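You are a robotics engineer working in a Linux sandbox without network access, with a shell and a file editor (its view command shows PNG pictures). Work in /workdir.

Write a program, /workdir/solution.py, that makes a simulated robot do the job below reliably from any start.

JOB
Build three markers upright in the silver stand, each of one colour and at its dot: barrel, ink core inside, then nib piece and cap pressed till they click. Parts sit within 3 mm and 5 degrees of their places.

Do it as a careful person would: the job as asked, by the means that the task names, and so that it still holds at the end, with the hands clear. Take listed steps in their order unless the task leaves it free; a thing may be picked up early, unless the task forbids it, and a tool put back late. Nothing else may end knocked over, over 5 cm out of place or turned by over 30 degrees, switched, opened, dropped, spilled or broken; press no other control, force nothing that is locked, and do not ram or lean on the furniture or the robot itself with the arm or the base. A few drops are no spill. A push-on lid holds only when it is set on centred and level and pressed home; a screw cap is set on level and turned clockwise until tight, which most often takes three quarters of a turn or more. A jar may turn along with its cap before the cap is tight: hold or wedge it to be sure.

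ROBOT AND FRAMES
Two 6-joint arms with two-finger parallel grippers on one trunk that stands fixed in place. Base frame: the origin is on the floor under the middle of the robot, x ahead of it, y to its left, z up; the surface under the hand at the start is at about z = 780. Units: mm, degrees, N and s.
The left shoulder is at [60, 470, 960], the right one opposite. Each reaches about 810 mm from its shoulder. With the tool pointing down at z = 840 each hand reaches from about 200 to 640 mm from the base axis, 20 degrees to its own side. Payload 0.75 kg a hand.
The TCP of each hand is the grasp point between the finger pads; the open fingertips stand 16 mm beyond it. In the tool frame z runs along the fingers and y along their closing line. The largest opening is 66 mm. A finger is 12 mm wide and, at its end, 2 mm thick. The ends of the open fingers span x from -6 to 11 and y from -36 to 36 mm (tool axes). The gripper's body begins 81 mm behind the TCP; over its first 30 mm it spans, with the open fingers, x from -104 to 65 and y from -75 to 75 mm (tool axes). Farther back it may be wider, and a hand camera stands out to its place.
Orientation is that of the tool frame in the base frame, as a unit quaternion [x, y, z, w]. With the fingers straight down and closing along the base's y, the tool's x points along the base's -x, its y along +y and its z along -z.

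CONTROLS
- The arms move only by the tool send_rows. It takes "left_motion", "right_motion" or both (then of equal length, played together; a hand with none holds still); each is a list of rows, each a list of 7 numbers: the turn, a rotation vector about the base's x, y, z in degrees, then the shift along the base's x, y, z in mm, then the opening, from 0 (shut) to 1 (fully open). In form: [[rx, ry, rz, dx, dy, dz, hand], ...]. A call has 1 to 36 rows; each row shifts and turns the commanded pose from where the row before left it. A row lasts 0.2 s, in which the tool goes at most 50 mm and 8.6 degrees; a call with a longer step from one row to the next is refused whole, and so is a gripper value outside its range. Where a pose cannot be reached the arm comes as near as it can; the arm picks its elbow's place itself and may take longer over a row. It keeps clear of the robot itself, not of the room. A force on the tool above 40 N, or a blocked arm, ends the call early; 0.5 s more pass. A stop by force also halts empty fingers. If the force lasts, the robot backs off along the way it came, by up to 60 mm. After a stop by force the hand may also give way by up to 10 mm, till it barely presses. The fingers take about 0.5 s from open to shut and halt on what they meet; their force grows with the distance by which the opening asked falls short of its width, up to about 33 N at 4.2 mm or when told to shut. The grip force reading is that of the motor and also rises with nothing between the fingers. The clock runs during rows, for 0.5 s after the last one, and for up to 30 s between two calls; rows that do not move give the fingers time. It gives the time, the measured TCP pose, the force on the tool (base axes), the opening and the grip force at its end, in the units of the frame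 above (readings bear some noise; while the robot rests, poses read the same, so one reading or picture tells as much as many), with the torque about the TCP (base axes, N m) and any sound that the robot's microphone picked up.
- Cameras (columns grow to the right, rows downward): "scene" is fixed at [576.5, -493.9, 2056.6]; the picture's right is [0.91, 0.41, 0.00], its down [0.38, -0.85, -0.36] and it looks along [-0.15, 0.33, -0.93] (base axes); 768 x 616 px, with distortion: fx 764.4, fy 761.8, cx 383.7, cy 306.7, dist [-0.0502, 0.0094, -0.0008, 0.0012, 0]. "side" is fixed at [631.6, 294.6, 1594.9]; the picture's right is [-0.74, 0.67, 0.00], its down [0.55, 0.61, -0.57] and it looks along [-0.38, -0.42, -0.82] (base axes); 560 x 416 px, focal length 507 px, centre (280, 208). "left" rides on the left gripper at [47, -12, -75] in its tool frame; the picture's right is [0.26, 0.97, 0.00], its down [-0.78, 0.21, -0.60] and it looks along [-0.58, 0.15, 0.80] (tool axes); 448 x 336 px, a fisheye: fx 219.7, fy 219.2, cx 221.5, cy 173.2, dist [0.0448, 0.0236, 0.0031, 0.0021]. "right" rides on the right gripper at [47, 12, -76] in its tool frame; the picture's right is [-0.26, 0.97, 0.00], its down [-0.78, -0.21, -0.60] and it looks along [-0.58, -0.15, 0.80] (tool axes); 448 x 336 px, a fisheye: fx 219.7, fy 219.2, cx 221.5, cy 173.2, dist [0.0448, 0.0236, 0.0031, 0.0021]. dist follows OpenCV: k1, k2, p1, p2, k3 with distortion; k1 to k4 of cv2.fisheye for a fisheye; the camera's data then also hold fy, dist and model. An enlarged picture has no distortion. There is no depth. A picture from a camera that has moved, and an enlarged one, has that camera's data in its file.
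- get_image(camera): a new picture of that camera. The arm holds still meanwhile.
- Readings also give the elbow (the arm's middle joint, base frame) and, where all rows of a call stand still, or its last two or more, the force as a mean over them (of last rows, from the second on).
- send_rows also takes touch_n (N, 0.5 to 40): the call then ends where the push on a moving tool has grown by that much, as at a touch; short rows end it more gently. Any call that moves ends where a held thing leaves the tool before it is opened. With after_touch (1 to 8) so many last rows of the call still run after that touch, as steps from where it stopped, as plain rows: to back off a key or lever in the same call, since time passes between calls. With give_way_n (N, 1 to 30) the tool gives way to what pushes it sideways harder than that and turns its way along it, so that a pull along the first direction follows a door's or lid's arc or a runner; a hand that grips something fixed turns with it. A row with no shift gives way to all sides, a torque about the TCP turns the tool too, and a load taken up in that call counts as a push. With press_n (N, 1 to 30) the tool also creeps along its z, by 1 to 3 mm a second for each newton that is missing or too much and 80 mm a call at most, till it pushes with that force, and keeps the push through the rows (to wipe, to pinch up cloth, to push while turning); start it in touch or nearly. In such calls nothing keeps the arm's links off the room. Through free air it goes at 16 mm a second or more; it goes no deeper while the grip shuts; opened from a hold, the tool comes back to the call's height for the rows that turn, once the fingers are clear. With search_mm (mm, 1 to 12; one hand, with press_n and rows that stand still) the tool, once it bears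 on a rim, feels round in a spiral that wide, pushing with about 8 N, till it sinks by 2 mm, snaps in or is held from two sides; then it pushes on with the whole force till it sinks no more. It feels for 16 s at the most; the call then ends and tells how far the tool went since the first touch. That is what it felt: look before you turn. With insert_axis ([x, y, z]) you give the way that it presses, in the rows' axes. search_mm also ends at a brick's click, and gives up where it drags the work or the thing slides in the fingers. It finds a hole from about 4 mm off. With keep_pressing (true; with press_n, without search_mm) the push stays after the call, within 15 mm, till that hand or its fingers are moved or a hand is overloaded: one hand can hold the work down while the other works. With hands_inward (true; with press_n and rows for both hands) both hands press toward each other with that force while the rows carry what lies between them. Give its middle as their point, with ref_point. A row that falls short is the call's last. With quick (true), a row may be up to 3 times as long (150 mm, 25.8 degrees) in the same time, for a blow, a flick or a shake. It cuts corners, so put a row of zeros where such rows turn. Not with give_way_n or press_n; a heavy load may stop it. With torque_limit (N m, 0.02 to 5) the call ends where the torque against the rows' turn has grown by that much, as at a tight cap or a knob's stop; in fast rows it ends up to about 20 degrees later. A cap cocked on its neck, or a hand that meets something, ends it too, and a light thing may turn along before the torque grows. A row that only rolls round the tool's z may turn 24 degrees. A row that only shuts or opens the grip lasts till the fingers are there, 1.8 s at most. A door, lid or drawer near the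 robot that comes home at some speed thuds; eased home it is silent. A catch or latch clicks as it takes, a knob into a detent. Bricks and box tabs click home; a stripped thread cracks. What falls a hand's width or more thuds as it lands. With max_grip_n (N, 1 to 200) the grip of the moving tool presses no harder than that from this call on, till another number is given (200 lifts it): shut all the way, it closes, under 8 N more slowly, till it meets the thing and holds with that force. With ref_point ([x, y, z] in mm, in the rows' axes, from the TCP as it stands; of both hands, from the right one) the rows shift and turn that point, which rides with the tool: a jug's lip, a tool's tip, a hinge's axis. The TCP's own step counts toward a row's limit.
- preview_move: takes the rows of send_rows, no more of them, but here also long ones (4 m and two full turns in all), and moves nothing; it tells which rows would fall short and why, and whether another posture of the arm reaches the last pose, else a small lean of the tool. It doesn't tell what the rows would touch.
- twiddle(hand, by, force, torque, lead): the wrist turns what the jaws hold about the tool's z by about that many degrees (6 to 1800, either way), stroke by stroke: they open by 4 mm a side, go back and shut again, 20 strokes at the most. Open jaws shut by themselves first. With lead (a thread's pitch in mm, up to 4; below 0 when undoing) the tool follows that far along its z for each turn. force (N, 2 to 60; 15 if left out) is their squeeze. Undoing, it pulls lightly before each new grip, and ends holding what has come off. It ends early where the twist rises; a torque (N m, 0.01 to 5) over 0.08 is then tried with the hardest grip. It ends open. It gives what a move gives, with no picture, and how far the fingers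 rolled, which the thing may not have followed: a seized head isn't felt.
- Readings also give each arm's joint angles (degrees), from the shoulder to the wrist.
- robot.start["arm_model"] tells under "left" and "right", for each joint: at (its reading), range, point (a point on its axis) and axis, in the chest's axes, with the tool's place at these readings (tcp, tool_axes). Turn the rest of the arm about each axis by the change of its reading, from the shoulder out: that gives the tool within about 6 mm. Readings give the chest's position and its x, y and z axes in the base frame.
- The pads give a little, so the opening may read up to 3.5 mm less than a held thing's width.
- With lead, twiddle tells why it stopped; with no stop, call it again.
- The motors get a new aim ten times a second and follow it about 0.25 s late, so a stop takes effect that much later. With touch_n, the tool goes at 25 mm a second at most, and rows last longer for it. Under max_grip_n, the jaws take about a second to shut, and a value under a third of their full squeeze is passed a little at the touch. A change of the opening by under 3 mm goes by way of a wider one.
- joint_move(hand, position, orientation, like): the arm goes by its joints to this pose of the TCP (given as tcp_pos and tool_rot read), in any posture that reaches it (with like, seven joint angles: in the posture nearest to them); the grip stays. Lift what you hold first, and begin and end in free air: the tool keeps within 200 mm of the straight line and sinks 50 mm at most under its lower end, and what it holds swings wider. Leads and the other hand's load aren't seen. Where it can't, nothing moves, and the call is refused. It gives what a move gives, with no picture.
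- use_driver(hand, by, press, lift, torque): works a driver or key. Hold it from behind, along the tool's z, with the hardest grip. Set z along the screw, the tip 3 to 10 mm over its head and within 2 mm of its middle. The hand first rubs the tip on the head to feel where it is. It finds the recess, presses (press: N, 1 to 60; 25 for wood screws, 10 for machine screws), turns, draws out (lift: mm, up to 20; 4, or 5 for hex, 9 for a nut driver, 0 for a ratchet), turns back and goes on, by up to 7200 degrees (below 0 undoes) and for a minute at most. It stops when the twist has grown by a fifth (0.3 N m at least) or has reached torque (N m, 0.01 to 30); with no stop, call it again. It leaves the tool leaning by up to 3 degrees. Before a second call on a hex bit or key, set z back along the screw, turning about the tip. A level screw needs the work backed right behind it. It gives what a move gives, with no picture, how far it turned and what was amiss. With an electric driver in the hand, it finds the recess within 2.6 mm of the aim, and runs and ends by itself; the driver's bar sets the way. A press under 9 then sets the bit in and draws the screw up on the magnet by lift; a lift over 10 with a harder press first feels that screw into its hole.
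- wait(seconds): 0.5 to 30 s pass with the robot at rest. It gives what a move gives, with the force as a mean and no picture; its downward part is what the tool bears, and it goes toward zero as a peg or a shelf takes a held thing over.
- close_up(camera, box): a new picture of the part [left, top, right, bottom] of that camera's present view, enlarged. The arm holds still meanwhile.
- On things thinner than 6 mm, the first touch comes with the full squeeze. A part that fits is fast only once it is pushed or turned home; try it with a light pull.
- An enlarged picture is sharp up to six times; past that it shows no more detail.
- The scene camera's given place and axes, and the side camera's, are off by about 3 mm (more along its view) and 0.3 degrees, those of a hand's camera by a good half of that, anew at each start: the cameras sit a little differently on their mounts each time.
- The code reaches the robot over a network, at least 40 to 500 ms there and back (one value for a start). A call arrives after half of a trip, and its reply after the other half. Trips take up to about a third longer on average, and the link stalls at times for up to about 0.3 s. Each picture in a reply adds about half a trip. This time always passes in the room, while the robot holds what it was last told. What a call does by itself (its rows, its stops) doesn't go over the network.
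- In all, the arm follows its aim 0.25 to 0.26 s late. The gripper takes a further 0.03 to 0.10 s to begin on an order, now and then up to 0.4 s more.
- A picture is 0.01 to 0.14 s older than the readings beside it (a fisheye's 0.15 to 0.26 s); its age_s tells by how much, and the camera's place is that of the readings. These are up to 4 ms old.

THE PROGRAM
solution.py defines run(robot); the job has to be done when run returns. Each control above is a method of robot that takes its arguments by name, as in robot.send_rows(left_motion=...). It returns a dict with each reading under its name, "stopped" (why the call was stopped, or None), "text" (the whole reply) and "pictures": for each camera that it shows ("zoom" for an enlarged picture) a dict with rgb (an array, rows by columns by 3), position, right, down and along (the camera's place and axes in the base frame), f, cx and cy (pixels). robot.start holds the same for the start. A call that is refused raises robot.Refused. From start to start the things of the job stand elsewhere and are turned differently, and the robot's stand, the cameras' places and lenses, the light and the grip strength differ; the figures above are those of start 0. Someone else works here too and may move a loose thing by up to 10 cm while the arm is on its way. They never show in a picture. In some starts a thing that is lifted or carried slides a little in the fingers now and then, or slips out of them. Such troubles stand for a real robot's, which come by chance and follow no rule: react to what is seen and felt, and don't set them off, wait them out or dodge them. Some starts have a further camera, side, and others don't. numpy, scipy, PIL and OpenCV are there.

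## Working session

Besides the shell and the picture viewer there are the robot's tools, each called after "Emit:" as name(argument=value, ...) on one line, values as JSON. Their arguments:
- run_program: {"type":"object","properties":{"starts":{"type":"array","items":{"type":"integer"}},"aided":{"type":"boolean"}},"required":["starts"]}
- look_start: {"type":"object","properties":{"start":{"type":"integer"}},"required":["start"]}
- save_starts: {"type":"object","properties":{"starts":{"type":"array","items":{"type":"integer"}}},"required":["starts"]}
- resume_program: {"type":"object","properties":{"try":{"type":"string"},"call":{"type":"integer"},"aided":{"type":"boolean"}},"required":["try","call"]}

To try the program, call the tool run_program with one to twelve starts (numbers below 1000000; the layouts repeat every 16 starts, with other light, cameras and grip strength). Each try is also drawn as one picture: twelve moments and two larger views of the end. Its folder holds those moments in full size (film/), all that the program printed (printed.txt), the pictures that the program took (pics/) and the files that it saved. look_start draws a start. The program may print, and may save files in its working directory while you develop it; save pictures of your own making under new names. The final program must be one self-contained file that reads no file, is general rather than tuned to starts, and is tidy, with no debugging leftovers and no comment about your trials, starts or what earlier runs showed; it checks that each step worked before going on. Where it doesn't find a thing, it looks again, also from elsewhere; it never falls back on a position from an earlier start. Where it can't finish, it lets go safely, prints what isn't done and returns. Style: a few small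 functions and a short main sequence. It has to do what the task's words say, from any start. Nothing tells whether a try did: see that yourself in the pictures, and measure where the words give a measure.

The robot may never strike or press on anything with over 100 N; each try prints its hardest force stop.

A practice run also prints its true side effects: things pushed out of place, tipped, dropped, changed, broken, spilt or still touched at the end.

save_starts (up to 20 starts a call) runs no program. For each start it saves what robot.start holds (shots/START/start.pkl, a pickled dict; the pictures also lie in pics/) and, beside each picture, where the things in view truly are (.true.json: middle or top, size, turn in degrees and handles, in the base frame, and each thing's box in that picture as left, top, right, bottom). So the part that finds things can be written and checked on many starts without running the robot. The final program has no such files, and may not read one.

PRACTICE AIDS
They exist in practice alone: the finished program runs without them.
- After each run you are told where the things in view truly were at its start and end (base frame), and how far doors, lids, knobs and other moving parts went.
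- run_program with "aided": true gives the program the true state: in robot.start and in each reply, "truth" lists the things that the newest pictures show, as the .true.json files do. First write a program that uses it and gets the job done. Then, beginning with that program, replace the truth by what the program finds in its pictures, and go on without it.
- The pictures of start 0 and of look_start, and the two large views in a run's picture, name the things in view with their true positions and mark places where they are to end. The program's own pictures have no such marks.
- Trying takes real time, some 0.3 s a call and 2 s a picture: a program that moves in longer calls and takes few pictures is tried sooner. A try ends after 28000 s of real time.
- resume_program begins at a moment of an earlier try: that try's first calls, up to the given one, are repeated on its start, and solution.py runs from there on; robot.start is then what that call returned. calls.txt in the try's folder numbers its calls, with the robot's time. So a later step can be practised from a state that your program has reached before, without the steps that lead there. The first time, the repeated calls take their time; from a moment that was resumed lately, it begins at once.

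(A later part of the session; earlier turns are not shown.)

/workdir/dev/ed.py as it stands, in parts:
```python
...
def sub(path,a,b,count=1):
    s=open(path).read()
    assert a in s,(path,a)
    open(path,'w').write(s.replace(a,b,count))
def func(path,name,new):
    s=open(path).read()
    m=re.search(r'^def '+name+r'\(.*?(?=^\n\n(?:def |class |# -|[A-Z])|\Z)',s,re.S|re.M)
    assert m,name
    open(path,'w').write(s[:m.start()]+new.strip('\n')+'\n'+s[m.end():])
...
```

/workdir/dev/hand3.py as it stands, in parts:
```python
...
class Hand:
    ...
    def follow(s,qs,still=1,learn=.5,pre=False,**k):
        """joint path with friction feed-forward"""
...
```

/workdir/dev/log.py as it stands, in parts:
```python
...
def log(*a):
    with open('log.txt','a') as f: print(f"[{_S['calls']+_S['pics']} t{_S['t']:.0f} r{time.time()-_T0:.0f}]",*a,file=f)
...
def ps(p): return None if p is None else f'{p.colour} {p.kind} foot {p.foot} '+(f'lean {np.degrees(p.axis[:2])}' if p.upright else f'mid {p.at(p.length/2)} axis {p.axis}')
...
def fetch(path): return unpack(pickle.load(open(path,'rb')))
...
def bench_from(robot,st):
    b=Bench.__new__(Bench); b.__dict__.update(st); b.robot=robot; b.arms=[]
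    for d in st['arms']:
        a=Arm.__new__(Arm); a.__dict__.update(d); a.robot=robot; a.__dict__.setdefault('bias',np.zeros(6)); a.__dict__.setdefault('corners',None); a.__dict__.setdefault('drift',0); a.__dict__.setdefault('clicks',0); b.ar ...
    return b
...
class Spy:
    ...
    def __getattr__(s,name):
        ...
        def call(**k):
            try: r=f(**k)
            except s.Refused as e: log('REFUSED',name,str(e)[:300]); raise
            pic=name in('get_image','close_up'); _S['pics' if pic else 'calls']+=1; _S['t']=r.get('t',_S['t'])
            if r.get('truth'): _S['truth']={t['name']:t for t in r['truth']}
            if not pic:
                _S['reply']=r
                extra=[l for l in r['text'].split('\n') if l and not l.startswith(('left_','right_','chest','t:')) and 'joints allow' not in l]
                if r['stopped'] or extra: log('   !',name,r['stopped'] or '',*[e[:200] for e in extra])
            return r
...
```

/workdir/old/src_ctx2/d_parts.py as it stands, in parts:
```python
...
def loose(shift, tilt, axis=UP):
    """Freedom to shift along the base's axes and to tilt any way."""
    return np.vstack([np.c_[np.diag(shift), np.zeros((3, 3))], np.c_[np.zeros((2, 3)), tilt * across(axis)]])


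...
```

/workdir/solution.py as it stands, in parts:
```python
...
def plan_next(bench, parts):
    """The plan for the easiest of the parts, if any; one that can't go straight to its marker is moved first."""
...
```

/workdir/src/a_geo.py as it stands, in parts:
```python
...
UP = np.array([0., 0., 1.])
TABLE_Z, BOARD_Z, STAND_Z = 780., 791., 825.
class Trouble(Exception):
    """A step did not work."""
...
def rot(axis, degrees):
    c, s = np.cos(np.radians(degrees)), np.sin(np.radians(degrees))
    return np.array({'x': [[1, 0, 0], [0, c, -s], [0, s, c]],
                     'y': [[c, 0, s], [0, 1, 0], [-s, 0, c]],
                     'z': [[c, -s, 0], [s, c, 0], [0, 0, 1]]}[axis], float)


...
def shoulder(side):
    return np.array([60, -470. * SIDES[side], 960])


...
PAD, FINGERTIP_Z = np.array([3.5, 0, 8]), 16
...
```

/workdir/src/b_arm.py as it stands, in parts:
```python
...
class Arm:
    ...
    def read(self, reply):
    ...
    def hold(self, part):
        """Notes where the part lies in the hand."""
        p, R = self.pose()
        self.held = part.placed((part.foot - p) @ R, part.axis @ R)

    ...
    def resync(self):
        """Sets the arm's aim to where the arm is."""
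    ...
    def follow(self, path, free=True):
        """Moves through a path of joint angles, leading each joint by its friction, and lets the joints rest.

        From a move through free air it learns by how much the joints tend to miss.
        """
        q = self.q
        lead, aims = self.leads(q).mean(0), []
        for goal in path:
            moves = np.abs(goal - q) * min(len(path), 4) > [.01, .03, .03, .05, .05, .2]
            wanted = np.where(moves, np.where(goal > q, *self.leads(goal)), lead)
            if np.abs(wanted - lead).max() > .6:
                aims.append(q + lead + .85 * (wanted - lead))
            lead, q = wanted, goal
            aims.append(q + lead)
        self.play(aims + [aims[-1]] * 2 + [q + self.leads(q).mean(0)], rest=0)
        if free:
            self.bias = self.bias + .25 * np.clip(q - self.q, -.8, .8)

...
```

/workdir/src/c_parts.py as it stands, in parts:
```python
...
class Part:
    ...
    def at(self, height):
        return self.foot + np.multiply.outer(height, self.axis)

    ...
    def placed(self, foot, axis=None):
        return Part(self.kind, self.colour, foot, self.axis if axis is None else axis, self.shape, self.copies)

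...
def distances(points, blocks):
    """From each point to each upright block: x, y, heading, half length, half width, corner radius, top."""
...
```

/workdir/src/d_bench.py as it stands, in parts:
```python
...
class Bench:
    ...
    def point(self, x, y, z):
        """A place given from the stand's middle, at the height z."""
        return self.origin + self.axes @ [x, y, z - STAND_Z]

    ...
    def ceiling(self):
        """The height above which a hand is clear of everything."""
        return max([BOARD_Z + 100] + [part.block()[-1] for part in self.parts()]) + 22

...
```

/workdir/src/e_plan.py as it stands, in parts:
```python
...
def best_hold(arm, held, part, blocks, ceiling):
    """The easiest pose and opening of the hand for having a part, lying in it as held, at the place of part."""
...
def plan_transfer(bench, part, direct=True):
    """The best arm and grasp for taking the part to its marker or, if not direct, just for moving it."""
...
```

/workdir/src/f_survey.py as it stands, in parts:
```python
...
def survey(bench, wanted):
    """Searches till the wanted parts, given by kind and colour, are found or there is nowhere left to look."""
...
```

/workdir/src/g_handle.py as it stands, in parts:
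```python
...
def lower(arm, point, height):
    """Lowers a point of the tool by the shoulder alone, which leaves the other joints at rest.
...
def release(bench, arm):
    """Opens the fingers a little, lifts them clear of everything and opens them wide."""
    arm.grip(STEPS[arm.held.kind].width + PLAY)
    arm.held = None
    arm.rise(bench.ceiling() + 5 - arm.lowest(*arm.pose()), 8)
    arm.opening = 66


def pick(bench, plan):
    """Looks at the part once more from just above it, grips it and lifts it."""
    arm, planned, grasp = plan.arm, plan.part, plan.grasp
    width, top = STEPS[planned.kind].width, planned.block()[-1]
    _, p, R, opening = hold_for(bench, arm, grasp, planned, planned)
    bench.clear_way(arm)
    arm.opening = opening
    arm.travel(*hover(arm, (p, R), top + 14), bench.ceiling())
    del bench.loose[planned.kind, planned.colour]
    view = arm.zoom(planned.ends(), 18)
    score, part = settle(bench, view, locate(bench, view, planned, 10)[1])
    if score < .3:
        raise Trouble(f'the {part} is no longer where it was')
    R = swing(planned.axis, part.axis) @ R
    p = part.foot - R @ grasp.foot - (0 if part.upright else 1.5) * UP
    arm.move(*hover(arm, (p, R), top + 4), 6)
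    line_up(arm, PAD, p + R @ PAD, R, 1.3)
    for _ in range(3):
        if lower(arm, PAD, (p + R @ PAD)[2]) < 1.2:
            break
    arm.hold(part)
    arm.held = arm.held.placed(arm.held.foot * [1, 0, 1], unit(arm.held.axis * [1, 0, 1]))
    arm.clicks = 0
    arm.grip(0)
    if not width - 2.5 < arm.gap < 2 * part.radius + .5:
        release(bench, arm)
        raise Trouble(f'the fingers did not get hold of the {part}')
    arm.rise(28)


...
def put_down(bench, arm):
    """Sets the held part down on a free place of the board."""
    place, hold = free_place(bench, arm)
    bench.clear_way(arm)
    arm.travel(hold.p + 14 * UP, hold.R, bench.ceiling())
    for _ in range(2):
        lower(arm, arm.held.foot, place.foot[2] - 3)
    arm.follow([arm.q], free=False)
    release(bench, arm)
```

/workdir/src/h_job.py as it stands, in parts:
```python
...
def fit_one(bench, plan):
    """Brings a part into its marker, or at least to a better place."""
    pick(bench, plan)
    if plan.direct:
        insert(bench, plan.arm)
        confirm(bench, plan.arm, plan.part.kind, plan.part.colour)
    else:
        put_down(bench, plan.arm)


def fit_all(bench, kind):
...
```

```bash
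cd /workdir && cat dev/ed.py build.sh; sed -n 120,240p src/c_parts.py
```

```text
import re
def sub(path,a,b,count=1):
    s=open(path).read()
    assert a in s,(path,a)
    open(path,'w').write(s.replace(a,b,count))
def func(path,name,new):
    s=open(path).read()
    m=re.search(r'^def '+name+r'\(.*?(?=^\n\n(?:def |class |# -|[A-Z])|\Z)',s,re.S|re.M)
    assert m,name
    open(path,'w').write(s[:m.start()]+new.strip('\n')+'\n'+s[m.end():])
A,B,C,D,P,S,G,H=['/workdir/src/'+n+'.py' for n in 'a_geo b_arm c_parts d_bench e_plan f_survey g_handle h_job'.split()]
L='/workdir/dev/log.py'
#!/bin/bash
# usage: build.sh [dev files...]
cd /workdir; cat src/[a-z]_*.py "$@" > solution.py; python3 -m py_compile solution.py
    return view.cache['ink']


def outline(view, part, floor):
    """Points of the part above floor where the view should show an edge, their normals, and the surface inside."""
    others = [other for other in view.parts if other.kind != part.kind]
    cones = [(points, surface, owner) for owner in (part, *others) for points, surface in owner.cones()]
    cones.sort(key=lambda cone: -abs((cone[0].mean(0) - view.place) @ part.axis))
    cones += [(points, PLAIN, None) for points in view.blinds]
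    labels, edges = np.zeros(view.rgb.shape[:2], np.uint8), []
    for label, (points, surface, owner) in enumerate(cones, 1):
        pixels = np.clip(view.project(points), -2e4, 2e4)
        hull = cv2.convexHull(np.float32(pixels), returnPoints=False)[:, 0]
        cv2.fillConvexPoly(labels, np.int32(16 * pixels[hull]), label, shift=4)
        if owner is part:
            ring = points[np.r_[hull, hull[0]]]
            strides = np.cross(np.diff(ring, axis=0), unit(ring.mean(0) - view.place))
            walk = np.r_[0, np.cumsum(np.linalg.norm(strides, axis=1))]
            stops = np.arange(.4, walk[-1], .8)
            edges.append([[np.interp(stops + d, walk, c) for c in ring.T] for d in (0, .1)] + [[0 * stops + label] * 3])
    points, ahead, own = np.concatenate(edges, 2).transpose(0, 2, 1)
    pixels, own = view.project(points), own[:, 0].astype(int)
    normals = unit(view.project(ahead) - pixels)[:, ::-1] * [1, -1]
    sides = np.rint(pixels + 2 * np.array([-normals, normals])).astype(int)
    inner, outer = labels[tuple(np.clip(sides[..., ::-1], 0, np.array(labels.shape) - 1).transpose(2, 0, 1))]
    surfaces = np.array([PLAIN] + [cone[1] for cone in cones])
    keep = (view.shows(pixels, 4) & (points[:, 2] > floor) & (inner <= own) & (outer < own)
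            & (surfaces[outer] != surfaces[own]))
    return points[keep], normals[keep], surfaces[own[keep]]


def contrast(view, part, pixels, normals, surfaces):
    """How much the picture looks like the surface just inside these pixels, and just outside.

    A glossy side mirrors the ground: at its edge the part's colour shows only as a shift against the ground's.
    """
    scale = view.scale(part.foot)
    step = max(1.5, scale)
    pixels = np.array([pixels + out * normals for out in (-step, step, -.8 * part.radius * scale)])
    if part.kind == 'hole':
        return view.sample(inkiness(view, scale), pixels[:2])[..., 0]
    inner, outer, deep = view.sample(likeness(view, part.colour), pixels)
    shift = np.clip((inner[..., -1] - outer[..., -1]) / .3, 0, 1)
    inner[..., TINTED] = np.maximum(inner[..., TINTED], shift * deep[..., TINTED])
    return [(side * np.eye(4)[surfaces]).sum(-1) for side in (inner, outer)]


def match(view, part, shifts, floor):
    """How well the part's outline suits the picture (up to 1) at each of the shifts."""
    points, normals, surfaces = outline(view, part, floor)
    if len(points) < 15:
        return np.zeros(len(shifts))
    points, normals, surfaces = (a[::len(points) // 100 + 1] for a in (points, normals, surfaces))
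    pixels = view.project(points + shifts[:, None])
    inner, outer = contrast(view, part, pixels, normals, surfaces)
    weights = np.where(surfaces == TINTED, 1, .4)
    return ((inner - outer) * view.shows(pixels)) @ weights / weights.sum()


def slide(views, guesses, shifts, floor):
    """The guess and shift that suit the pictures best: how well they do, and the part there."""
    scores = np.mean([[match(view, guess, shifts, floor) for guess in guesses] for view in views], 0)
    best, shift = np.unravel_index((scores - .002 * np.linalg.norm(shifts, axis=1)).argmax(), scores.shape)
    return scores[best, shift], guesses[best].placed(guesses[best].foot + shifts[shift])


def find_edges(view, part, width, floor):
    """The outline's points and normals, with how far out (pixels) and how clearly an edge is seen near each."""
    points, normals, surfaces = outline(view, part, floor)
    if len(points) < 15:
        return points, normals, 0. * surfaces, 0. * surfaces
    steps = np.linspace(-1, 1, 25) * max(2.5, width * view.scale(part.foot))
    pixels = view.project(points) + steps[:, None, None] * normals
    image = cv2.GaussianBlur(np.float32(view.rgb), (0, 0), max(.7, steps[-1] / 12))
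    rise = np.linalg.norm(view.sample(image, pixels + normals) - view.sample(image, pixels - normals), axis=-1)
    inner, outer = contrast(view, part, pixels, normals, surfaces)
    best = np.clip((rise * (.1 + inner) * (1.1 - outer)).argmax(0), 2, 22)
    column, around = np.arange(len(points)), np.array([[-1], [0], [1]])
    best += rise[best + around, column].argmax(0) - 1
    before, peak, after = rise[best + around, column]
    fraction = np.clip((after - before) / np.maximum(4 * peak - 2 * before - 2 * after, 1e-6), -1, 1)
    clear = np.clip(peak / 25, 0, 1) * np.clip(inner - outer, 0, 1)[best, column] * (peak >= np.maximum(before, after))
    return points, normals, steps[best] + fraction * (steps[1] - steps[0]), clear


def refine(views, start, freedom, pivot, floor):
    """Fits the part to the edges in the pictures; gives how well it then suits them, and the part.

    Each row of freedom is a shift (mm) and a turn (degrees) about the height pivot by which the pose may be off.
    """
    part, amounts = start, np.zeros(len(freedom))
    for width in (2, 1.2, .7, .5, .5):
        rows = []
        for view in views:
            points, normals, misses, clear = find_edges(view, part, width, floor)
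            motions = freedom[:, None, :3] + np.cross(np.radians(freedom[:, None, 3:]), points - part.at(pivot))
            slopes = 100 * ((view.project(points + motions / 100) - view.project(points)) * normals).sum(-1)
            rows.append(np.c_[np.c_[slopes.T, misses] / max(.5, width * view.scale(part.foot) / 6), clear])
        rows, step = np.vstack(rows), 0 * amounts
        slopes, misses, clear = rows[:, :-2], rows[:, -2], rows[:, -1]
        for spread in (4, 2, 1, 1):
            weighted = slopes.T * clear / (1 + ((misses - slopes @ step) / spread) ** 2) / 4
            step = np.linalg.solve(weighted @ slopes + np.eye(len(step)), weighted @ misses - amounts)
        amounts = amounts + step
        shift, twist = np.split(amounts @ freedom, 2)
        part = start.placed(start.foot + shift).turned(twist, pivot)
    return slide(views, [part], np.zeros((1, 3)), floor)


def freedom(shifts, twists=()):
    """Rows for refine() from vectors by which a part may be shifted, and others by which it may be turned."""
    return np.array([[*v, 0, 0, 0] for v in shifts] + [[0, 0, 0, *v] for v in twists], float)


def grid(step, *reaches):
    """Shifts, step mm apart, up to each of the vectors either way."""
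    counts = [round(np.linalg.norm(reach) / step) for reach in reaches]
    return np.array(list(product(*(np.linspace(-1, 1, 2 * n + 1) for n in counts)))) @ np.array(reaches, float)
```

```bash
cd /workdir && rm -rf old/src_044 && cp -r src old/src_044 && python3 - <<'E'
exec(open('dev/ed.py').read())
func(P,'free_place','''
def free_places(bench, arm, axis):
    """The few roomiest places on the board at which the hand can leave its part with this axis, and the holds."""
    part, blocks = arm.held, bench.blocks()
    spots = [bench.point(x, y, BOARD_Z) for x in (-88, -55, -15) for y in range(-210, 211, 15)]
    places = [part.placed(spot if axis[2] else spot + part.radius * UP - part.length / 2 * axis, axis) for spot in spots]
    rooms = np.array([distances(place.at(np.arange(0, part.length, 5)), blocks[2:]).min() for place in places])
    costs = np.maximum(45 - rooms, 0) + np.abs(np.linalg.norm(spots - shoulder(arm.side), axis=1) - 500) / 10
    holds = ((places[i], best_hold(arm, part, places[i], blocks, bench.ceiling()))
             for i in np.argsort(costs) if rooms[i] > 12)
    return islice(((place, hold) for place, hold in holds if hold.cost < 35), 4)


def free_place(bench, arm):
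    """A place on the board for the held part, standing or lying, from which it is easy to take, and the hold."""
    axes = [UP] + [rot('z', yaw)[0] for yaw in range(0, 360, 30)]
    options = [option for axis in axes for option in free_places(bench, arm, axis)]
    if not options:
        raise Trouble(f'there is no place to set the {arm.held} down')
    return min(options, key=lambda option: option[1].cost + min(plan_transfer(bench, option[0]).cost, 60))
''')
E
head -22 src/a_geo.py
```

```text
from collections import namedtuple
from contextlib import suppress
from itertools import combinations, permutations, product

import cv2
import numpy as np
from scipy.optimize import least_squares
from scipy.spatial import KDTree
from scipy.spatial.transform import Rotation

UP = np.array([0., 0., 1.])
TABLE_Z, BOARD_Z, STAND_Z = 780., 791., 825.


class Trouble(Exception):
    """A step did not work."""


# ---------------------------------------------------------------- geometry

def unit(v):
    return v / np.maximum(np.linalg.norm(v, axis=-1, keepdims=True), 1e-9)
```

```bash
cd /workdir && python3 - <<'E'
exec(open('dev/ed.py').read())
sub(A,'combinations, permutations','combinations, islice, permutations')
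E
./build.sh dev/log.py && cat > dev/p4.py <<'E'
import sys,glob,os,time
exec(open('/workdir/solution.py').read()); os.chdir('/tmp')
def sim(run,state,key):
    b=bench_from(None,fetch(f'/workdir/runs/{run}/{state}.pkl')[0])
    p=b.loose[key]; print(run,state,ps(p))
    for i in range(4):
        t=time.time(); pl=plan_next(b,[p])
        if pl is None: print('  no plan'); break
        print('  plan',pl.direct,round(pl.cost,1),pl.arm.side,pl.grasp.foot,pl.grasp.axis,round(time.time()-t,1))
        if pl.direct: break
        del b.loose[key]; pl.arm.held=pl.grasp; t=time.time()
        try: p,h=free_place(b,pl.arm)
        except Trouble as e: print('  ',e); break
        pl.arm.held=None; b.loose[key]=p; print('  ->',ps(p),round(h.cost,1),round(time.time()-t,1))
sim('044_start330','state142',('barrel','red'))
sim('044_start328','state157',('barrel','blue'))
sim('044_start328','state180',('barrel','blue'))
sim('044_start328','state658',('core','red'))
E
ls runs/044_start330/state* runs/044_start328/state1* runs/044_start328/state6*; python3 dev/p4.py
```

```text
runs/044_start328/state104.pkl
runs/044_start328/state132.pkl
runs/044_start328/state140.pkl
runs/044_start328/state157.pkl
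runs/044_start328/state180.pkl
runs/044_start328/state603.pkl
runs/044_start328/state611.pkl
runs/044_start328/state634.pkl
runs/044_start328/state643.pkl
runs/044_start328/state658.pkl
runs/044_start328/state683.pkl
runs/044_start328/state692.pkl
runs/044_start330/state069.pkl
runs/044_start330/state076.pkl
runs/044_start330/state096.pkl
runs/044_start330/state104.pkl
runs/044_start330/state118.pkl
runs/044_start330/state127.pkl
runs/044_start330/state142.pkl
044_start330 state142 red barrel foot [457.31 174.33 790.27] mid [487.64 134.63 788.38] axis [ 0.61 -0.79 -0.04]
  plan False 11.1 left [50.   0.  10.5] [-1.  0.  0.] 1.2
  -> red barrel foot [318.71  39.56 797.5 ] mid [275.4   14.56 797.5 ] axis [-0.87 -0.5   0.  ] 4.9 24.7
  plan True 12.1 left [74.35  0.   42.35] [-0.92  0.   -0.38] 0.5
044_start328 state157 blue barrel foot [525.44 210.81 799.2 ] mid [490.33 175.22 799.59] axis [-0.7  -0.71  0.01]
  plan False 10.1 left [ 7.14  0.   10.98] [-0.99  0.   -0.13] 1.5
  -> blue barrel foot [504.29 212.82 797.5 ] mid [504.29 262.82 797.5 ] axis [-0.  1.  0.] 6.2 7.9
  plan True 11.9 left [57.5  0.  67. ] [-0.71  0.   -0.71] 0.4
044_start328 state180 blue barrel foot [383.59  71.47 797.11] mid [433.58  70.66 797.5 ] axis [ 1.   -0.02  0.01]
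  plan False 5.5 left [6.5 0.  8. ] [-1.  0.  0.] 0.6
  -> blue barrel foot [504.29 312.82 797.5 ] mid [504.29 262.82 797.5 ] axis [ 0. -1.  0.] 4.1 4.1
  plan True 16.9 left [79.5  0.  13. ] [-1.  0.  0.] 0.3
044_start328 state658 red core foot [ 661.3  -122.09  783.91] mid [ 629.9  -144.49  789.63] axis [-0.81 -0.57  0.15]
  plan False 13.8 right [-25.13   0.    34.97] [ 0.79  0.   -0.61] 0.6
  -> red core foot [504.87 -97.18 791.  ] lean [0. 0.] 0.8 2.4
  plan True 5.6 left [60.33  0.   51.61] [-0.79  0.   -0.61] 0.3
```

```bash
cd /workdir && python3 - <<'E'
import glob,re
v=[]
for f in glob.glob('runs/0[34][0-9]_*/log.txt'):
    if f[5:8]<'037': continue
    last=None;pk=None
    for l in open(f):
        if ' PICK ' in l: pk=l
        m=re.search(r'lower \d+ calls; left (-?[\d.]+)',l)
        if m: last=float(m.group(1))
        if '   picked' in l: v.append((last,f[5:-8],pk[pk.index('PICK'):][:60].strip()))
v.sort(reverse=True); print(len(v)); [print(x) for x in v[:10]]
E
```

```text
583
(10.6, '044_start328', 'PICK left cost 13.0  purple nib foot [465.86  97.01 798.19]')
(9.8, '044_start328', 'PICK left cost 12.5  purple nib foot [468.75  96.59 798.94]')
(7.2, '044_start325', 'PICK right cost 33.4 MOVE ONLY red core foot [ 550.39 -114.3')
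(5.2, '043_start313', 'PICK left cost 9.7  blue barrel foot [487.99 -75.59 789.62]')
(5.1, '037_start15', 'PICK left cost 8.8  red nib foot [413.7  180.18 785.36] mid')
(4.4, '043_start302', 'PICK right cost 11.6  blue barrel foot [ 446.41 -136.16  797')
(4.0, '043_start302', 'PICK left cost 22.4 MOVE ONLY blue nib foot [460.72 121.05 7')
(3.6, '043_start302', 'PICK right cost 9.7  blue cap foot [ 412.82 -185.41  800.09]')
(3.0, '044_start306', 'PICK right cost 13.2  red core foot [ 481.5  -382.68  785.87')
(3.0, '043_start302', 'PICK left cost 19.3  blue nib foot [375.03  55.96 797.3 ] mi')
```

```bash
cd /workdir && python3 - <<'E'
exec(open('dev/ed.py').read())
sub(G,'''        if lower(arm, PAD, (p + R @ PAD)[2]) < 1.2:
            break
''','''        if (left := lower(arm, PAD, (p + R @ PAD)[2])) < 1.2:
            break
    if left > 6.5:
        raise Trouble(f'the fingers do not get down to the {part}')
''')
sub(B,'''        if free:
            self.bias''','''        if free and self.push > 18:
            self.resync()
            raise Trouble(f'the {self.side} hand has met something')
        if free:
            self.bias''')
sub(H,'''    else:
        put_down(bench, plan.arm)
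''','''    else:
        put_down(bench, plan.arm)
''')
sub(G,'''    """Sets the held part down on a free place of the board."""
    place, hold''','''    """Sets the held part down on a free place of the board, and looks how it has come to rest."""
    place, hold''')
sub(G,'''    arm.follow([arm.q], free=False)
    release(bench, arm)''','''    arm.follow([arm.q], free=False)
    release(bench, arm)
    survey(bench, [(place.kind, place.colour)])''')
sub(P,'''    places = [part.placed(spot if axis[2] else spot + part.radius * UP - part.length / 2 * axis, axis) for spot in spots]
''','''    to_foot = 0 if axis is UP else part.radius * UP - part.length / 2 * axis
    places = [part.placed(spot + to_foot, axis) for spot in spots]
''')
E
./build.sh dev/log.py && awk 'length>120{print FILENAME": "FNR}' src/*.py; python3 dev/p4.py; cat src/a_geo.py
```

```text
044_start330 state142 red barrel foot [457.31 174.33 790.27] mid [487.64 134.63 788.38] axis [ 0.61 -0.79 -0.04]
  plan False 11.1 left [50.   0.  10.5] [-1.  0.  0.] 1.0
  -> red barrel foot [318.71  39.56 797.5 ] mid [275.4   14.56 797.5 ] axis [-0.87 -0.5   0.  ] 4.9 23.6
  plan True 12.1 left [74.35  0.   42.35] [-0.92  0.   -0.38] 0.5
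044_start328 state157 blue barrel foot [525.44 210.81 799.2 ] mid [490.33 175.22 799.59] axis [-0.7  -0.71  0.01]
  plan False 10.1 left [ 7.14  0.   10.98] [-0.99  0.   -0.13] 1.4
  -> blue barrel foot [504.29 212.82 797.5 ] mid [504.29 262.82 797.5 ] axis [-0.  1.  0.] 6.2 7.4
  plan True 11.9 left [57.5  0.  67. ] [-0.71  0.   -0.71] 0.4
044_start328 state180 blue barrel foot [383.59  71.47 797.11] mid [433.58  70.66 797.5 ] axis [ 1.   -0.02  0.01]
  plan False 5.5 left [6.5 0.  8. ] [-1.  0.  0.] 0.7
  -> blue barrel foot [504.29 312.82 797.5 ] mid [504.29 262.82 797.5 ] axis [ 0. -1.  0.] 4.1 3.7
  plan True 16.9 left [79.5  0.  13. ] [-1.  0.  0.] 0.3
044_start328 state658 red core foot [ 661.3  -122.09  783.91] mid [ 629.9  -144.49  789.63] axis [-0.81 -0.57  0.15]
  plan False 13.8 right [-25.13   0.    34.97] [ 0.79  0.   -0.61] 0.5
  -> red core foot [504.87 -97.18 791.  ] lean [0. 0.] 0.8 2.5
  plan True 5.6 left [60.33  0.   51.61] [-0.79  0.   -0.61] 0.5
from collections import namedtuple
from contextlib import suppress
from itertools import combinations, islice, permutations, product

import cv2
import numpy as np
from scipy.optimize import least_squares
from scipy.spatial import KDTree
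from scipy.spatial.transform import Rotation

UP = np.array([0., 0., 1.])
TABLE_Z, BOARD_Z, STAND_Z = 780., 791., 825.


class Trouble(Exception):
    """A step did not work."""


# ---------------------------------------------------------------- geometry

def unit(v):
    return v / np.maximum(np.linalg.norm(v, axis=-1, keepdims=True), 1e-9)


def rot(axis, degrees):
    c, s = np.cos(np.radians(degrees)), np.sin(np.radians(degrees))
    return np.array({'x': [[1, 0, 0], [0, c, -s], [0, s, c]],
                     'y': [[c, 0, s], [0, 1, 0], [-s, 0, c]],
                     'z': [[c, -s, 0], [s, c, 0], [0, 0, 1]]}[axis], float)


def spin(vector):
    return Rotation.from_rotvec(vector, degrees=True).as_matrix()


def turn(to, start):
    """Rotation vector, in degrees, that takes one orientation to another."""
    return Rotation.from_matrix(to @ start.T).as_rotvec(degrees=True)


def swing(start, to):
    """The least rotation that takes one direction to another."""
    return spin(unit(np.cross(start, to)) * np.degrees(np.arccos(np.clip(start @ to, -1, 1))))


def heading(v):
    return np.degrees(np.arctan2(v[1], v[0]))


def tool(yaw, tilt):
    """Tool orientation whose fingers lean from straight down by tilt toward the heading yaw."""
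    return rot('z', yaw) @ rot('y', 180 - tilt)


class View:
    """A picture with its lens and its place."""

    def __init__(self, picture):
        self.rgb = picture['rgb']
        self.place = np.array(picture['position'], float)
        self.axes = np.array([picture[k] for k in ('right', 'down', 'along')], float).T
        self.lens = np.array([[picture['f'], 0, picture['cx']],
                              [0, picture.get('fy', picture['f']), picture['cy']], [0, 0, 1]], float)
        self.fisheye = picture.get('model') == 'fisheye'
        self.dist = np.array(picture.get('dist', np.zeros(5)), float)
        self.cache = {}
        self.blinds, self.parts = [], []  # clouds of points that hide things in it, and parts known to be in it

    def project(self, points):
        x, y, z = np.moveaxis((points - self.place) @ self.axes, -1, 0)
        k = self.dist
        if self.fisheye:
            r = np.maximum(np.hypot(x, y), 1e-9)
            a = np.arctan2(r, z)
            gain = a * np.polyval([*k[::-1], 1], a * a) / r
            x, y = x * gain, y * gain
        else:
            x, y = x / np.maximum(z, 1), y / np.maximum(z, 1)
            r2 = x * x + y * y
            gain = np.polyval([k[4], k[1], k[0], 1], r2)
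            x, y = (x * gain + 2 * k[2] * x * y + k[3] * (r2 + 2 * x * x),
                    y * gain + 2 * k[3] * x * y + k[2] * (r2 + 2 * y * y))
        return np.stack([x, y], -1) * np.diag(self.lens)[:2] + self.lens[:2, 2]

    def rays(self, pixels):
        undistort = cv2.fisheye.undistortPoints if self.fisheye else cv2.undistortPoints
        flat = undistort(np.array(pixels, float).reshape(-1, 1, 2), self.lens, self.dist)[:, 0]
        return unit(np.c_[flat, np.ones(len(flat))] @ self.axes.T).reshape(*np.shape(pixels)[:-1], 3)

    def on_plane(self, pixels, z):
        rays = self.rays(pixels)
        return self.place + rays * (z - self.place[2]) / rays[..., 2:]

    def sample(self, image, pixels):
        grid = np.float32(pixels).reshape(-1, pixels.shape[-2], 2)
        values = cv2.remap(image, grid, None, cv2.INTER_LINEAR, borderMode=cv2.BORDER_REPLICATE)
        return values.reshape(pixels.shape[:-1] + image.shape[2:])

    def scale(self, point):
        """Pixels per mm at the point."""
        return self.lens[0, 0] / np.linalg.norm(point - self.place)

    def shows(self, pixels, margin=2):
        return ((pixels > margin) & (pixels < np.array(self.rgb.shape[1::-1]) - 1 - margin)).all(-1)


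# -------------------------------------------------------------- kinematics

SIDES = {'left': -1, 'right': 1}
UPPER_ARM, FOREARM, WRIST = np.array([59.5, 0, 300]), 300., 199.8
REACH = 592  # from the shoulder to the wrist, with the elbow still a little bent
JOINT_RANGE = np.array([[-160, -95, 28, -160, 14, -165], [160, 65, 165, 160, 120, 165]])


def shoulder(side):
    return np.array([60, -470. * SIDES[side], 960])


def chain(side, q):
    """The tool's pose, and the axis and a point of each joint."""
    s = SIDES[side]
    frames = [rot('z', s * q[0])]
    for axis, angle in zip('yyzyz', (q[1], q[2], s * q[3], q[4], s * q[5])):
        frames.append(frames[-1] @ rot(axis, angle))
    elbow = shoulder(side) + frames[1] @ UPPER_ARM
    wrist = elbow + FOREARM * frames[2][:, 2]
    axes = np.array([f[:, 1] if i in (1, 2, 4) else s * f[:, 2] for i, f in enumerate(frames)])
    points = np.array([shoulder(side), shoulder(side), elbow, wrist, wrist, wrist])
    return wrist + WRIST * frames[5][:, 2], frames[5], axes, points


def forward(side, q):
    return chain(side, q)[:2]


def inverse(side, p, R):
    """Joint angles for a tool pose; beyond reach, for the nearest one of the same height and orientation."""
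    s, upper = SIDES[side], np.linalg.norm(UPPER_ARM)
    w = p - WRIST * R[:, 2] - shoulder(side)
    out = min(np.hypot(*w[:2]), np.sqrt(max(REACH ** 2 - w[2] ** 2, 0)))
    bend = np.arccos(np.clip((out ** 2 + w[2] ** 2 - upper ** 2 - FOREARM ** 2) / (2 * upper * FOREARM), -1, 1))
    crook = np.arctan2(UPPER_ARM[0], UPPER_ARM[2])
    lean = np.arctan2(out, w[2]) - np.arctan2(FOREARM * np.sin(bend), upper + FOREARM * np.cos(bend))
    waist, lift, elbow = np.degrees([np.arctan2(w[1], w[0]), lean - crook, bend + crook])
    M = (rot('z', waist) @ rot('y', lift + elbow)).T @ R
    wrist = [s * np.arctan2(M[1, 2], M[0, 2]), np.arccos(np.clip(M[2, 2], -1, 1)), s * np.arctan2(M[2, 1], -M[2, 0])]
    return np.r_[s * waist, lift, elbow, np.degrees(wrist)]


def jacobian(side, q):
    """The tool's shift (mm) and turn (degrees) for a degree of each joint."""
    p, _, axes, points = chain(side, q)
    return np.vstack([np.radians(np.cross(axes, p - points)).T, axes.T])


def weight_torques(side, q):
    """What the arm's own weight puts on each joint, in N m."""
    _, R, axes, points = chain(side, q)
    links = [((points[0] + points[2]) / 2, 1., 1), ((points[2] + points[3]) / 2, .9, 2),
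             (points[3] + R @ [-15, 0, 70], .9, 5)]
    torques = np.zeros(6)
    for centre, mass, joint in links:
        moments = np.cross(centre - points, -9.81e-3 * mass * UP)
        torques += (axes * moments).sum(1) * (np.arange(6) <= joint)
    return torques


# ----------------------------------------------------------------- gripper

# In the tool frame: the middle between the pads, their end, and the open fingers' corners that the camera sees.
PAD, FINGERTIP_Z = np.array([3.5, 0, 8]), 16
CORNERS = np.array([[9.4, 33.1, 15.4], [9.4, -33.1, 15.4]])


def lattice(near, far, counts):
    """Points that fill the solid between two rectangles of the tool frame, each given as z, x0, x1, y0, y1."""
    u, v, w = (a.ravel() for a in np.meshgrid(*(np.linspace(0, 1, n) for n in counts)))
    z, x0, x1, y0, y1 = (near + np.outer(w, np.subtract(far, near))).T
    return np.c_[x0 + u * (x1 - x0), y0 + v * (y1 - y0), z]


FINGER = lattice((16, -2, 10, 0, 3), (-45, -25, 26, 4, 27), (6, 3, 14))
BODY = np.vstack([lattice((-55, -28, 28, -45, 45), (-75, -28, 28, -45, 45), (5, 7, 2)),
                  lattice((-75, -20, 20, -76, 76), (-101, -20, 20, -76, 76), (4, 14, 3)),
                  lattice((-72, 20, 66, -33, 33), (-95, 20, 66, -33, 33), (5, 7, 3)),
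                  lattice((-97, -107, -38, -25, 25), (-140, -107, -38, -25, 25), (7, 5, 4)),
                  lattice((-110, -40, 30, -35, 35), (-230, -40, 30, -35, 35), (6, 6, 8))])


def fingers(gap):
    return [(FINGER + [0, gap / 2, 0]) * [1, sign, 1] for sign in (1, -1)]


def gripper(gap):
    """The whole hand as points of the tool frame."""
    return np.vstack([*fingers(gap), BODY])
```

```bash
cd /workdir && python3 - <<'E'
exec(open('dev/ed.py').read())
sub(L,"('left_','right_','chest','t:')","('left_','right_','chest','t:','stops so far')")
E
./build.sh dev/log.py dev/inject.py
```

```text
(no output)
```

Emit:
run_program(starts=[328,330,302,313,317,339], aided=true)

```text
start 328: the program ran to its end; ended at 1080 s after 469 calls; force stops 0; side effects: none; picture: runs/045_start328/film.png
truly, at the start (base frame, mm): red marker barrel middle [555.0, 220.0, 841.0], turned -90.0 degrees; red ink core middle [555.0, -172.0, 830.0], turned -90.0 degrees; purple marker barrel middle [555.0, 272.0, 841.0], turned -90.0 degrees; purple ink core middle [555.0, -68.0, 830.0], turned -90.0 degrees; blue marker barrel middle [555.0, 168.0, 841.0], turned -90.0 degrees; blue ink core middle [555.0, -120.0, 830.0], turned -90.0 degrees; red nib piece middle [373.0, 236.0, 798.0], turned 166.0 degrees; red marker cap middle [408.0, -3.0, 808.0], turned 79.0 degrees; purple nib piece middle [464.0, 121.0, 809.0], turned 158.0 degrees; purple marker cap middle [385.0, -141.0, 798.0], turned -102.0 degrees; blue nib piece middle [416.0, 190.0, 809.0], turned -155.0 degrees; blue marker cap middle [446.0, -181.0, 808.0], turned -143.0 degrees; marker stand middle [515.0, 50.0, 808.0], turned -90.0 degrees; marker parts board middle [500.0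, 50.0, 796.0], turned -90.0 degrees; light green marker middle [726.0, -46.0, 790.0], turned 157.0 degrees
truly, at the end (base frame, mm): red marker barrel middle [523.0, 105.0, 847.0], turned -109.0 degrees; red ink core middle [523.0, 105.0, 848.0], turned -12.0 degrees; purple marker barrel middle [523.0, 50.0, 847.0], turned -124.0 degrees; purple ink core middle [522.0, 51.0, 848.0], turned 142.0 degrees; blue marker barrel middle [523.0, -5.0, 847.0], turned -42.0 degrees; blue ink core middle [523.0, -5.0, 848.0], turned -67.0 degrees; red nib piece middle [523.0, 105.0, 907.0], turned 106.0 degrees; red marker cap middle [523.0, 105.0, 919.0], turned 90.0 degrees; purple nib piece middle [523.0, 50.0, 907.0], turned 120.0 degrees; purple marker cap middle [523.0, 50.0, 919.0], turned -86.0 degrees; blue nib piece middle [523.0, -5.0, 907.0], turned 115.0 degrees; blue marker cap middle [523.0, -5.0, 919.0], turned -170.0 degrees; spray button middle [680.0, 625.0, 892.0], slid to -0.0 (shut 0.0, open 6.0)
truly, parts that move: spray button slides from 0 (shut) to 6 (open) mm: -0 at the start, -0 to -0 on the way, -0 at the end
Trying again: test drop.
Trying again: test drop.
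Trying again: test drop.
Trying again: test drop.
311 158 1080 1746

start 330: the program ran to its end; ended at 1456 s after 543 calls; force stops 0; side effects: refill red nose on the floor; picture: runs/045_start330/film.png
truly, at the start (base frame, mm): red marker barrel middle [405.0, 120.0, 841.0], turned -90.0 degrees; red ink core middle [405.0, -272.0, 830.0], turned -90.0 degrees; purple marker barrel middle [405.0, 172.0, 841.0], turned -90.0 degrees; purple ink core middle [405.0, -168.0, 830.0], turned -90.0 degrees; blue marker barrel middle [405.0, 68.0, 841.0], turned -90.0 degrees; blue ink core middle [405.0, -220.0, 830.0], turned -90.0 degrees; red nib piece middle [251.0, 144.0, 809.0], turned 28.0 degrees; red marker cap middle [240.0, -174.0, 798.0], turned 5.0 degrees; purple nib piece middle [348.0, 69.0, 809.0], turned -144.0 degrees; purple marker cap middle [304.0, -192.0, 808.0], turned 165.0 degrees; blue nib piece middle [218.0, 123.0, 798.0], turned 170.0 degrees; blue marker cap middle [333.0, -315.0, 798.0], turned 167.0 degrees; marker stand middle [365.0, -50.0, 808.0], turned -90.0 degrees; marker parts board middle [350.0, -50.0, 796.0], turned -90.0 degrees; light green marker middle [576.0, -146.0, 790.0], turned 157.0 degrees; dark green fine tip cap middle [559.0, 172.0, 787.0], turned 54.0 degrees
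truly, at the end (base frame, mm): red marker barrel middle [373.0, 5.0, 847.0], turned -89.0 degrees; red ink core middle [373.0, 4.0, 848.0], turned -29.0 degrees; purple marker barrel middle [411.0, 115.0, 833.0], turned -118.0 degrees; purple ink core middle [405.0, -168.0, 830.0], turned -90.0 degrees; blue marker barrel middle [373.0, -105.0, 847.0], turned -129.0 degrees; blue ink core middle [373.0, -105.0, 848.0], turned -70.0 degrees; red nib piece middle [137.0, 336.0, 6.0], turned 162.0 degrees; red marker cap middle [240.0, -174.0, 798.0], turned 5.0 degrees; purple nib piece middle [348.0, 69.0, 809.0], turned -144.0 degrees; purple marker cap middle [304.0, -192.0, 808.0], turned 165.0 degrees; blue nib piece middle [373.0, -105.0, 907.0], turned 131.0 degrees; blue marker cap middle [373.0, -105.0, 919.0], turned 137.0 degrees; spray button middle [530.0, 525.0, 892.0], slid to -0.0 (shut 0.0, open 6.0); stamp cleaner spray middle [530.0, 525.0, 830.0], turned -90.0 degrees; gift box lid middle [525.0, 690.0, 816.0], turned -84.0 degrees; dotted embossing plate middle [525.0, -625.0, 783.0], turned -88.0 degrees
truly, parts that move: spray button slides from 0 (shut) to 6 (open) mm: -0 at the start, -0 to -0 on the way, -0 at the end; square punch ram slides from 0 (shut) to 8 (open) mm: -0 at the start, -0 to -0 on the way, -0 at the end; square punch lever turns from 0 (shut) to 20 (open) degrees: -0 at the start, -0 to -0 on the way, -0 at the end
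Trying again: test drop.
Trying again: test drop.
Trying again: the blue cap is no longer where it was.
Not done: the red marker lacks its nib, cap.
Not done: the purple marker lacks its barrel, core, nib, cap.
300 243 1451 2176

start 302: the program ran to its end; ended at 873 s after 391 calls; force stops 0; side effects: none; picture: runs/045_start302/film.png
truly, at the start (base frame, mm): red marker barrel middle [505.0, 170.0, 841.0], turned -90.0 degrees; red ink core middle [505.0, -222.0, 830.0], turned -90.0 degrees; purple marker barrel middle [505.0, 222.0, 841.0], turned -90.0 degrees; purple ink core middle [505.0, -118.0, 830.0], turned -90.0 degrees; blue marker barrel middle [505.0, 118.0, 841.0], turned -90.0 degrees; blue ink core middle [505.0, -170.0, 830.0], turned -90.0 degrees; red nib piece middle [375.0, 273.0, 798.0], turned 95.0 degrees; red marker cap middle [401.0, -57.0, 808.0], turned -42.0 degrees; purple nib piece middle [412.0, 63.0, 809.0], turned 11.0 degrees; purple marker cap middle [341.0, -139.0, 798.0], turned 33.0 degrees; blue nib piece middle [446.0, 160.0, 809.0], turned -58.0 degrees; blue marker cap middle [432.0, -205.0, 808.0], turned -148.0 degrees; marker stand middle [465.0, 0.0, 808.0], turned -90.0 degrees; marker parts board middle [450.0, 0.0, 796.0], turned -90.0 degrees; dark green fine tip cap middle [659.0, 222.0, 787.0], turned 54.0 degrees
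truly, at the end (base frame, mm): red marker barrel middle [482.0, 143.0, 797.0], turned 179.0 degrees; red ink core middle [505.0, -222.0, 830.0], turned -90.0 degrees; purple marker barrel middle [473.0, 0.0, 847.0], turned -82.0 degrees; purple ink core middle [473.0, 0.0, 848.0], turned 162.0 degrees; blue marker barrel middle [473.0, -55.0, 847.0], turned -38.0 degrees; blue ink core middle [473.0, -54.0, 848.0], turned -80.0 degrees; red nib piece middle [375.0, 273.0, 798.0], turned 95.0 degrees; red marker cap middle [401.0, -57.0, 808.0], turned -42.0 degrees; purple nib piece middle [473.0, 0.0, 907.0], turned 20.0 degrees; purple marker cap middle [473.0, 0.0, 919.0], turned 91.0 degrees; blue nib piece middle [473.0, -55.0, 907.0], turned 42.0 degrees; blue marker cap middle [473.0, -55.0, 919.0], turned -99.0 degrees; spray button middle [630.0, 575.0, 892.0], slid to -0.0 (shut 0.0, open 6.0); stamp cleaner spray middle [630.0, 575.0, 830.0], turned -90.0 degrees
truly, parts that move: spray button slides from 0 (shut) to 6 (open) mm: -0 at the start, -0 to -0 on the way, -0 at the end
Trying again: test drop.
Trying again: test drop.
Trying again: the blue nib is no longer where it was.
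Trying again: the blue cap is no longer where it was.
Trying again: test drop.
Not done: the red marker lacks its barrel, core, nib, cap.
248 143 873 1416

start 313: the program ran to its end; ended at 1192 s after 501 calls; force stops 0; side effects: none; picture: runs/045_start313/film.png
truly, at the start (base frame, mm): red marker barrel middle [405.0, 170.0, 841.0], turned -90.0 degrees; red ink core middle [405.0, -222.0, 830.0], turned -90.0 degrees; purple marker barrel middle [405.0, 222.0, 841.0], turned -90.0 degrees; purple ink core middle [405.0, -118.0, 830.0], turned -90.0 degrees; blue marker barrel middle [405.0, 118.0, 841.0], turned -90.0 degrees; blue ink core middle [405.0, -170.0, 830.0], turned -90.0 degrees; red nib piece middle [329.0, 235.0, 809.0], turned -21.0 degrees; red marker cap middle [275.0, -117.0, 808.0], turned -132.0 degrees; purple nib piece middle [327.0, 141.0, 809.0], turned -22.0 degrees; purple marker cap middle [341.0, -140.0, 808.0], turned -57.0 degrees; blue nib piece middle [347.0, 179.0, 809.0], turned 144.0 degrees; blue marker cap middle [242.0, -266.0, 798.0], turned 104.0 degrees; marker stand middle [365.0, 0.0, 808.0], turned -90.0 degrees; marker parts board middle [350.0, 0.0, 796.0], turned -90.0 degrees; light green marker middle [576.0, -96.0, 790.0], turned 157.0 degrees; white card panel middle [548.0, -295.0, 780.0]
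truly, at the end (base frame, mm): red marker barrel middle [373.0, 55.0, 847.0], turned -102.0 degrees; red ink core middle [372.0, 55.0, 848.0], turned -111.0 degrees; purple marker barrel middle [373.0, 0.0, 847.0], turned -118.0 degrees; purple ink core middle [373.0, 0.0, 848.0], turned 69.0 degrees; blue marker barrel middle [373.0, -55.0, 847.0], turned -115.0 degrees; blue ink core middle [374.0, -55.0, 848.0], turned -67.0 degrees; red nib piece middle [373.0, 55.0, 907.0], turned -62.0 degrees; red marker cap middle [373.0, 55.0, 919.0], turned -117.0 degrees; purple nib piece middle [373.0, 0.0, 907.0], turned 4.0 degrees; purple marker cap middle [373.0, 0.0, 919.0], turned 133.0 degrees; blue nib piece middle [373.0, -55.0, 907.0], turned 44.0 degrees; blue marker cap middle [373.0, -55.0, 919.0], turned 156.0 degrees; spray button middle [530.0, 575.0, 892.0], slid to -0.0 (shut 0.0, open 6.0); stamp cleaner spray middle [530.0, 575.0, 830.0], turned -90.0 degrees; gift box lid middle [525.0, 740.0, 816.0], turned -84.0 degrees; dotted embossing plate middle [525.0, -575.0, 783.0], turned -88.0 degrees
truly, parts that move: spray button slides from 0 (shut) to 6 (open) mm: -0 at the start, -0 to -0 on the way, -0 at the end
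Trying again: test drop.
Trying again: test drop.
Trying again: test drop.
Trying again: test drop.
348 153 1192 1912

start 317: the program ran to its end; ended at 1361 s after 529 calls; force stops 0; side effects: none; picture: runs/045_start317/film.png
truly, at the start (base frame, mm): red marker barrel middle [455.0, 20.0, 841.0], turned -90.0 degrees; red ink core middle [455.0, -372.0, 830.0], turned -90.0 degrees; purple marker barrel middle [455.0, 72.0, 841.0], turned -90.0 degrees; purple ink core middle [455.0, -268.0, 830.0], turned -90.0 degrees; blue marker barrel middle [455.0, -32.0, 841.0], turned -90.0 degrees; blue ink core middle [455.0, -320.0, 830.0], turned -90.0 degrees; red nib piece middle [271.0, 67.0, 798.0], turned -156.0 degrees; red marker cap middle [320.0, -171.0, 808.0], turned -123.0 degrees; purple nib piece middle [311.0, -116.0, 809.0], turned -140.0 degrees; purple marker cap middle [330.0, -322.0, 808.0], turned -113.0 degrees; blue nib piece middle [280.0, 37.0, 798.0], turned 72.0 degrees; blue marker cap middle [268.0, -384.0, 798.0], turned 32.0 degrees; marker stand middle [415.0, -150.0, 808.0], turned -90.0 degrees; marker parts board middle [400.0, -150.0, 796.0], turned -90.0 degrees; light green marker middle [626.0, -246.0, 790.0], turned 157.0 degrees; white card panel middle [598.0, -445.0, 780.0]
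truly, at the end (base frame, mm): red marker barrel middle [423.0, -95.0, 847.0], turned -121.0 degrees; red ink core middle [423.0, -96.0, 848.0], turned -67.0 degrees; purple marker barrel middle [423.0, -150.0, 847.0], turned 95.0 degrees; purple ink core middle [424.0, -150.0, 848.0], turned -99.0 degrees; blue marker barrel middle [423.0, -205.0, 847.0], turned -123.0 degrees; blue ink core middle [423.0, -205.0, 848.0], turned -83.0 degrees; red nib piece middle [407.0, -61.0, 809.0], turned 141.0 degrees; red marker cap middle [320.0, -171.0, 808.0], turned -123.0 degrees; purple nib piece middle [423.0, -150.0, 907.0], turned -150.0 degrees; purple marker cap middle [423.0, -150.0, 919.0], turned -104.0 degrees; blue nib piece middle [423.0, -205.0, 907.0], turned 19.0 degrees; blue marker cap middle [423.0, -205.0, 919.0], turned 40.0 degrees; green card strip middle [590.0, -560.0, 780.0]; dotted embossing plate middle [575.0, -725.0, 783.0], turned -88.0 degrees
truly, parts that move: spray button slides from 0 (shut) to 6 (open) mm: -0 at the start, -0 to -0 on the way, -0 at the end
Trying again: test drop.
Trying again: test drop.
Trying again: test drop.
Trying again: the fingers do not get down to the red nib.
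Trying again: test drop.
Trying again: the purple barrel is no longer where it was.
Not done: the red marker lacks its nib, cap.
332 197 1361 2149

start 339: the program ran to its end; ended at 982 s after 393 calls; force stops 0; side effects: none; picture: runs/045_start339/film.png
truly, at the start (base frame, mm): red marker barrel middle [505.0, 170.0, 841.0], turned -90.0 degrees; red ink core middle [505.0, -222.0, 830.0], turned -90.0 degrees; purple marker barrel middle [505.0, 222.0, 841.0], turned -90.0 degrees; purple ink core middle [505.0, -118.0, 830.0], turned -90.0 degrees; blue marker barrel middle [505.0, 118.0, 841.0], turned -90.0 degrees; blue ink core middle [505.0, -170.0, 830.0], turned -90.0 degrees; red nib piece middle [435.0, 306.0, 786.0], turned 23.0 degrees; red marker cap middle [328.0, -133.0, 798.0], turned 1.0 degrees; purple nib piece middle [364.0, 109.0, 809.0], turned -105.0 degrees; purple marker cap middle [332.0, -179.0, 787.0], turned 91.0 degrees; blue nib piece middle [445.0, 196.0, 809.0], turned -68.0 degrees; blue marker cap middle [320.0, -202.0, 798.0], turned 91.0 degrees; marker stand middle [465.0, 0.0, 808.0], turned -90.0 degrees; marker parts board middle [450.0, 0.0, 796.0], turned -90.0 degrees; dark green fine tip cap middle [659.0, 222.0, 787.0], turned 54.0 degrees; light green marker middle [676.0, -96.0, 790.0], turned 157.0 degrees
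truly, at the end (base frame, mm): red marker barrel middle [473.0, 55.0, 847.0], turned -116.0 degrees; red ink core middle [472.0, 55.0, 848.0], turned -85.0 degrees; purple marker barrel middle [473.0, -1.0, 847.0], turned -79.0 degrees; purple ink core middle [499.0, -168.0, 817.0], turned -178.0 degrees; blue marker barrel middle [473.0, -55.0, 847.0], turned -43.0 degrees; blue ink core middle [473.0, -55.0, 848.0], turned -82.0 degrees; red nib piece middle [473.0, 55.0, 907.0], turned 115.0 degrees; red marker cap middle [473.0, 55.0, 919.0], turned -18.0 degrees; purple nib piece middle [364.0, 109.0, 809.0], turned -105.0 degrees; purple marker cap middle [332.0, -179.0, 787.0], turned 91.0 degrees; blue nib piece middle [473.0, -55.0, 907.0], turned -13.0 degrees; blue marker cap middle [473.0, -55.0, 919.0], turned 34.0 degrees; spray button middle [630.0, 575.0, 892.0], slid to -0.0 (shut 0.0, open 6.0); stamp cleaner spray middle [630.0, 575.0, 830.0], turned -90.0 degrees
truly, parts that move: spray button slides from 0 (shut) to 6 (open) mm: -0 at the start, -0 to -0 on the way, -0 at the end
Trying again: test drop.
Trying again: test drop.
Trying again: test drop.
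Not done: the purple marker lacks its core, nib, cap.
259 134 982 1510
```

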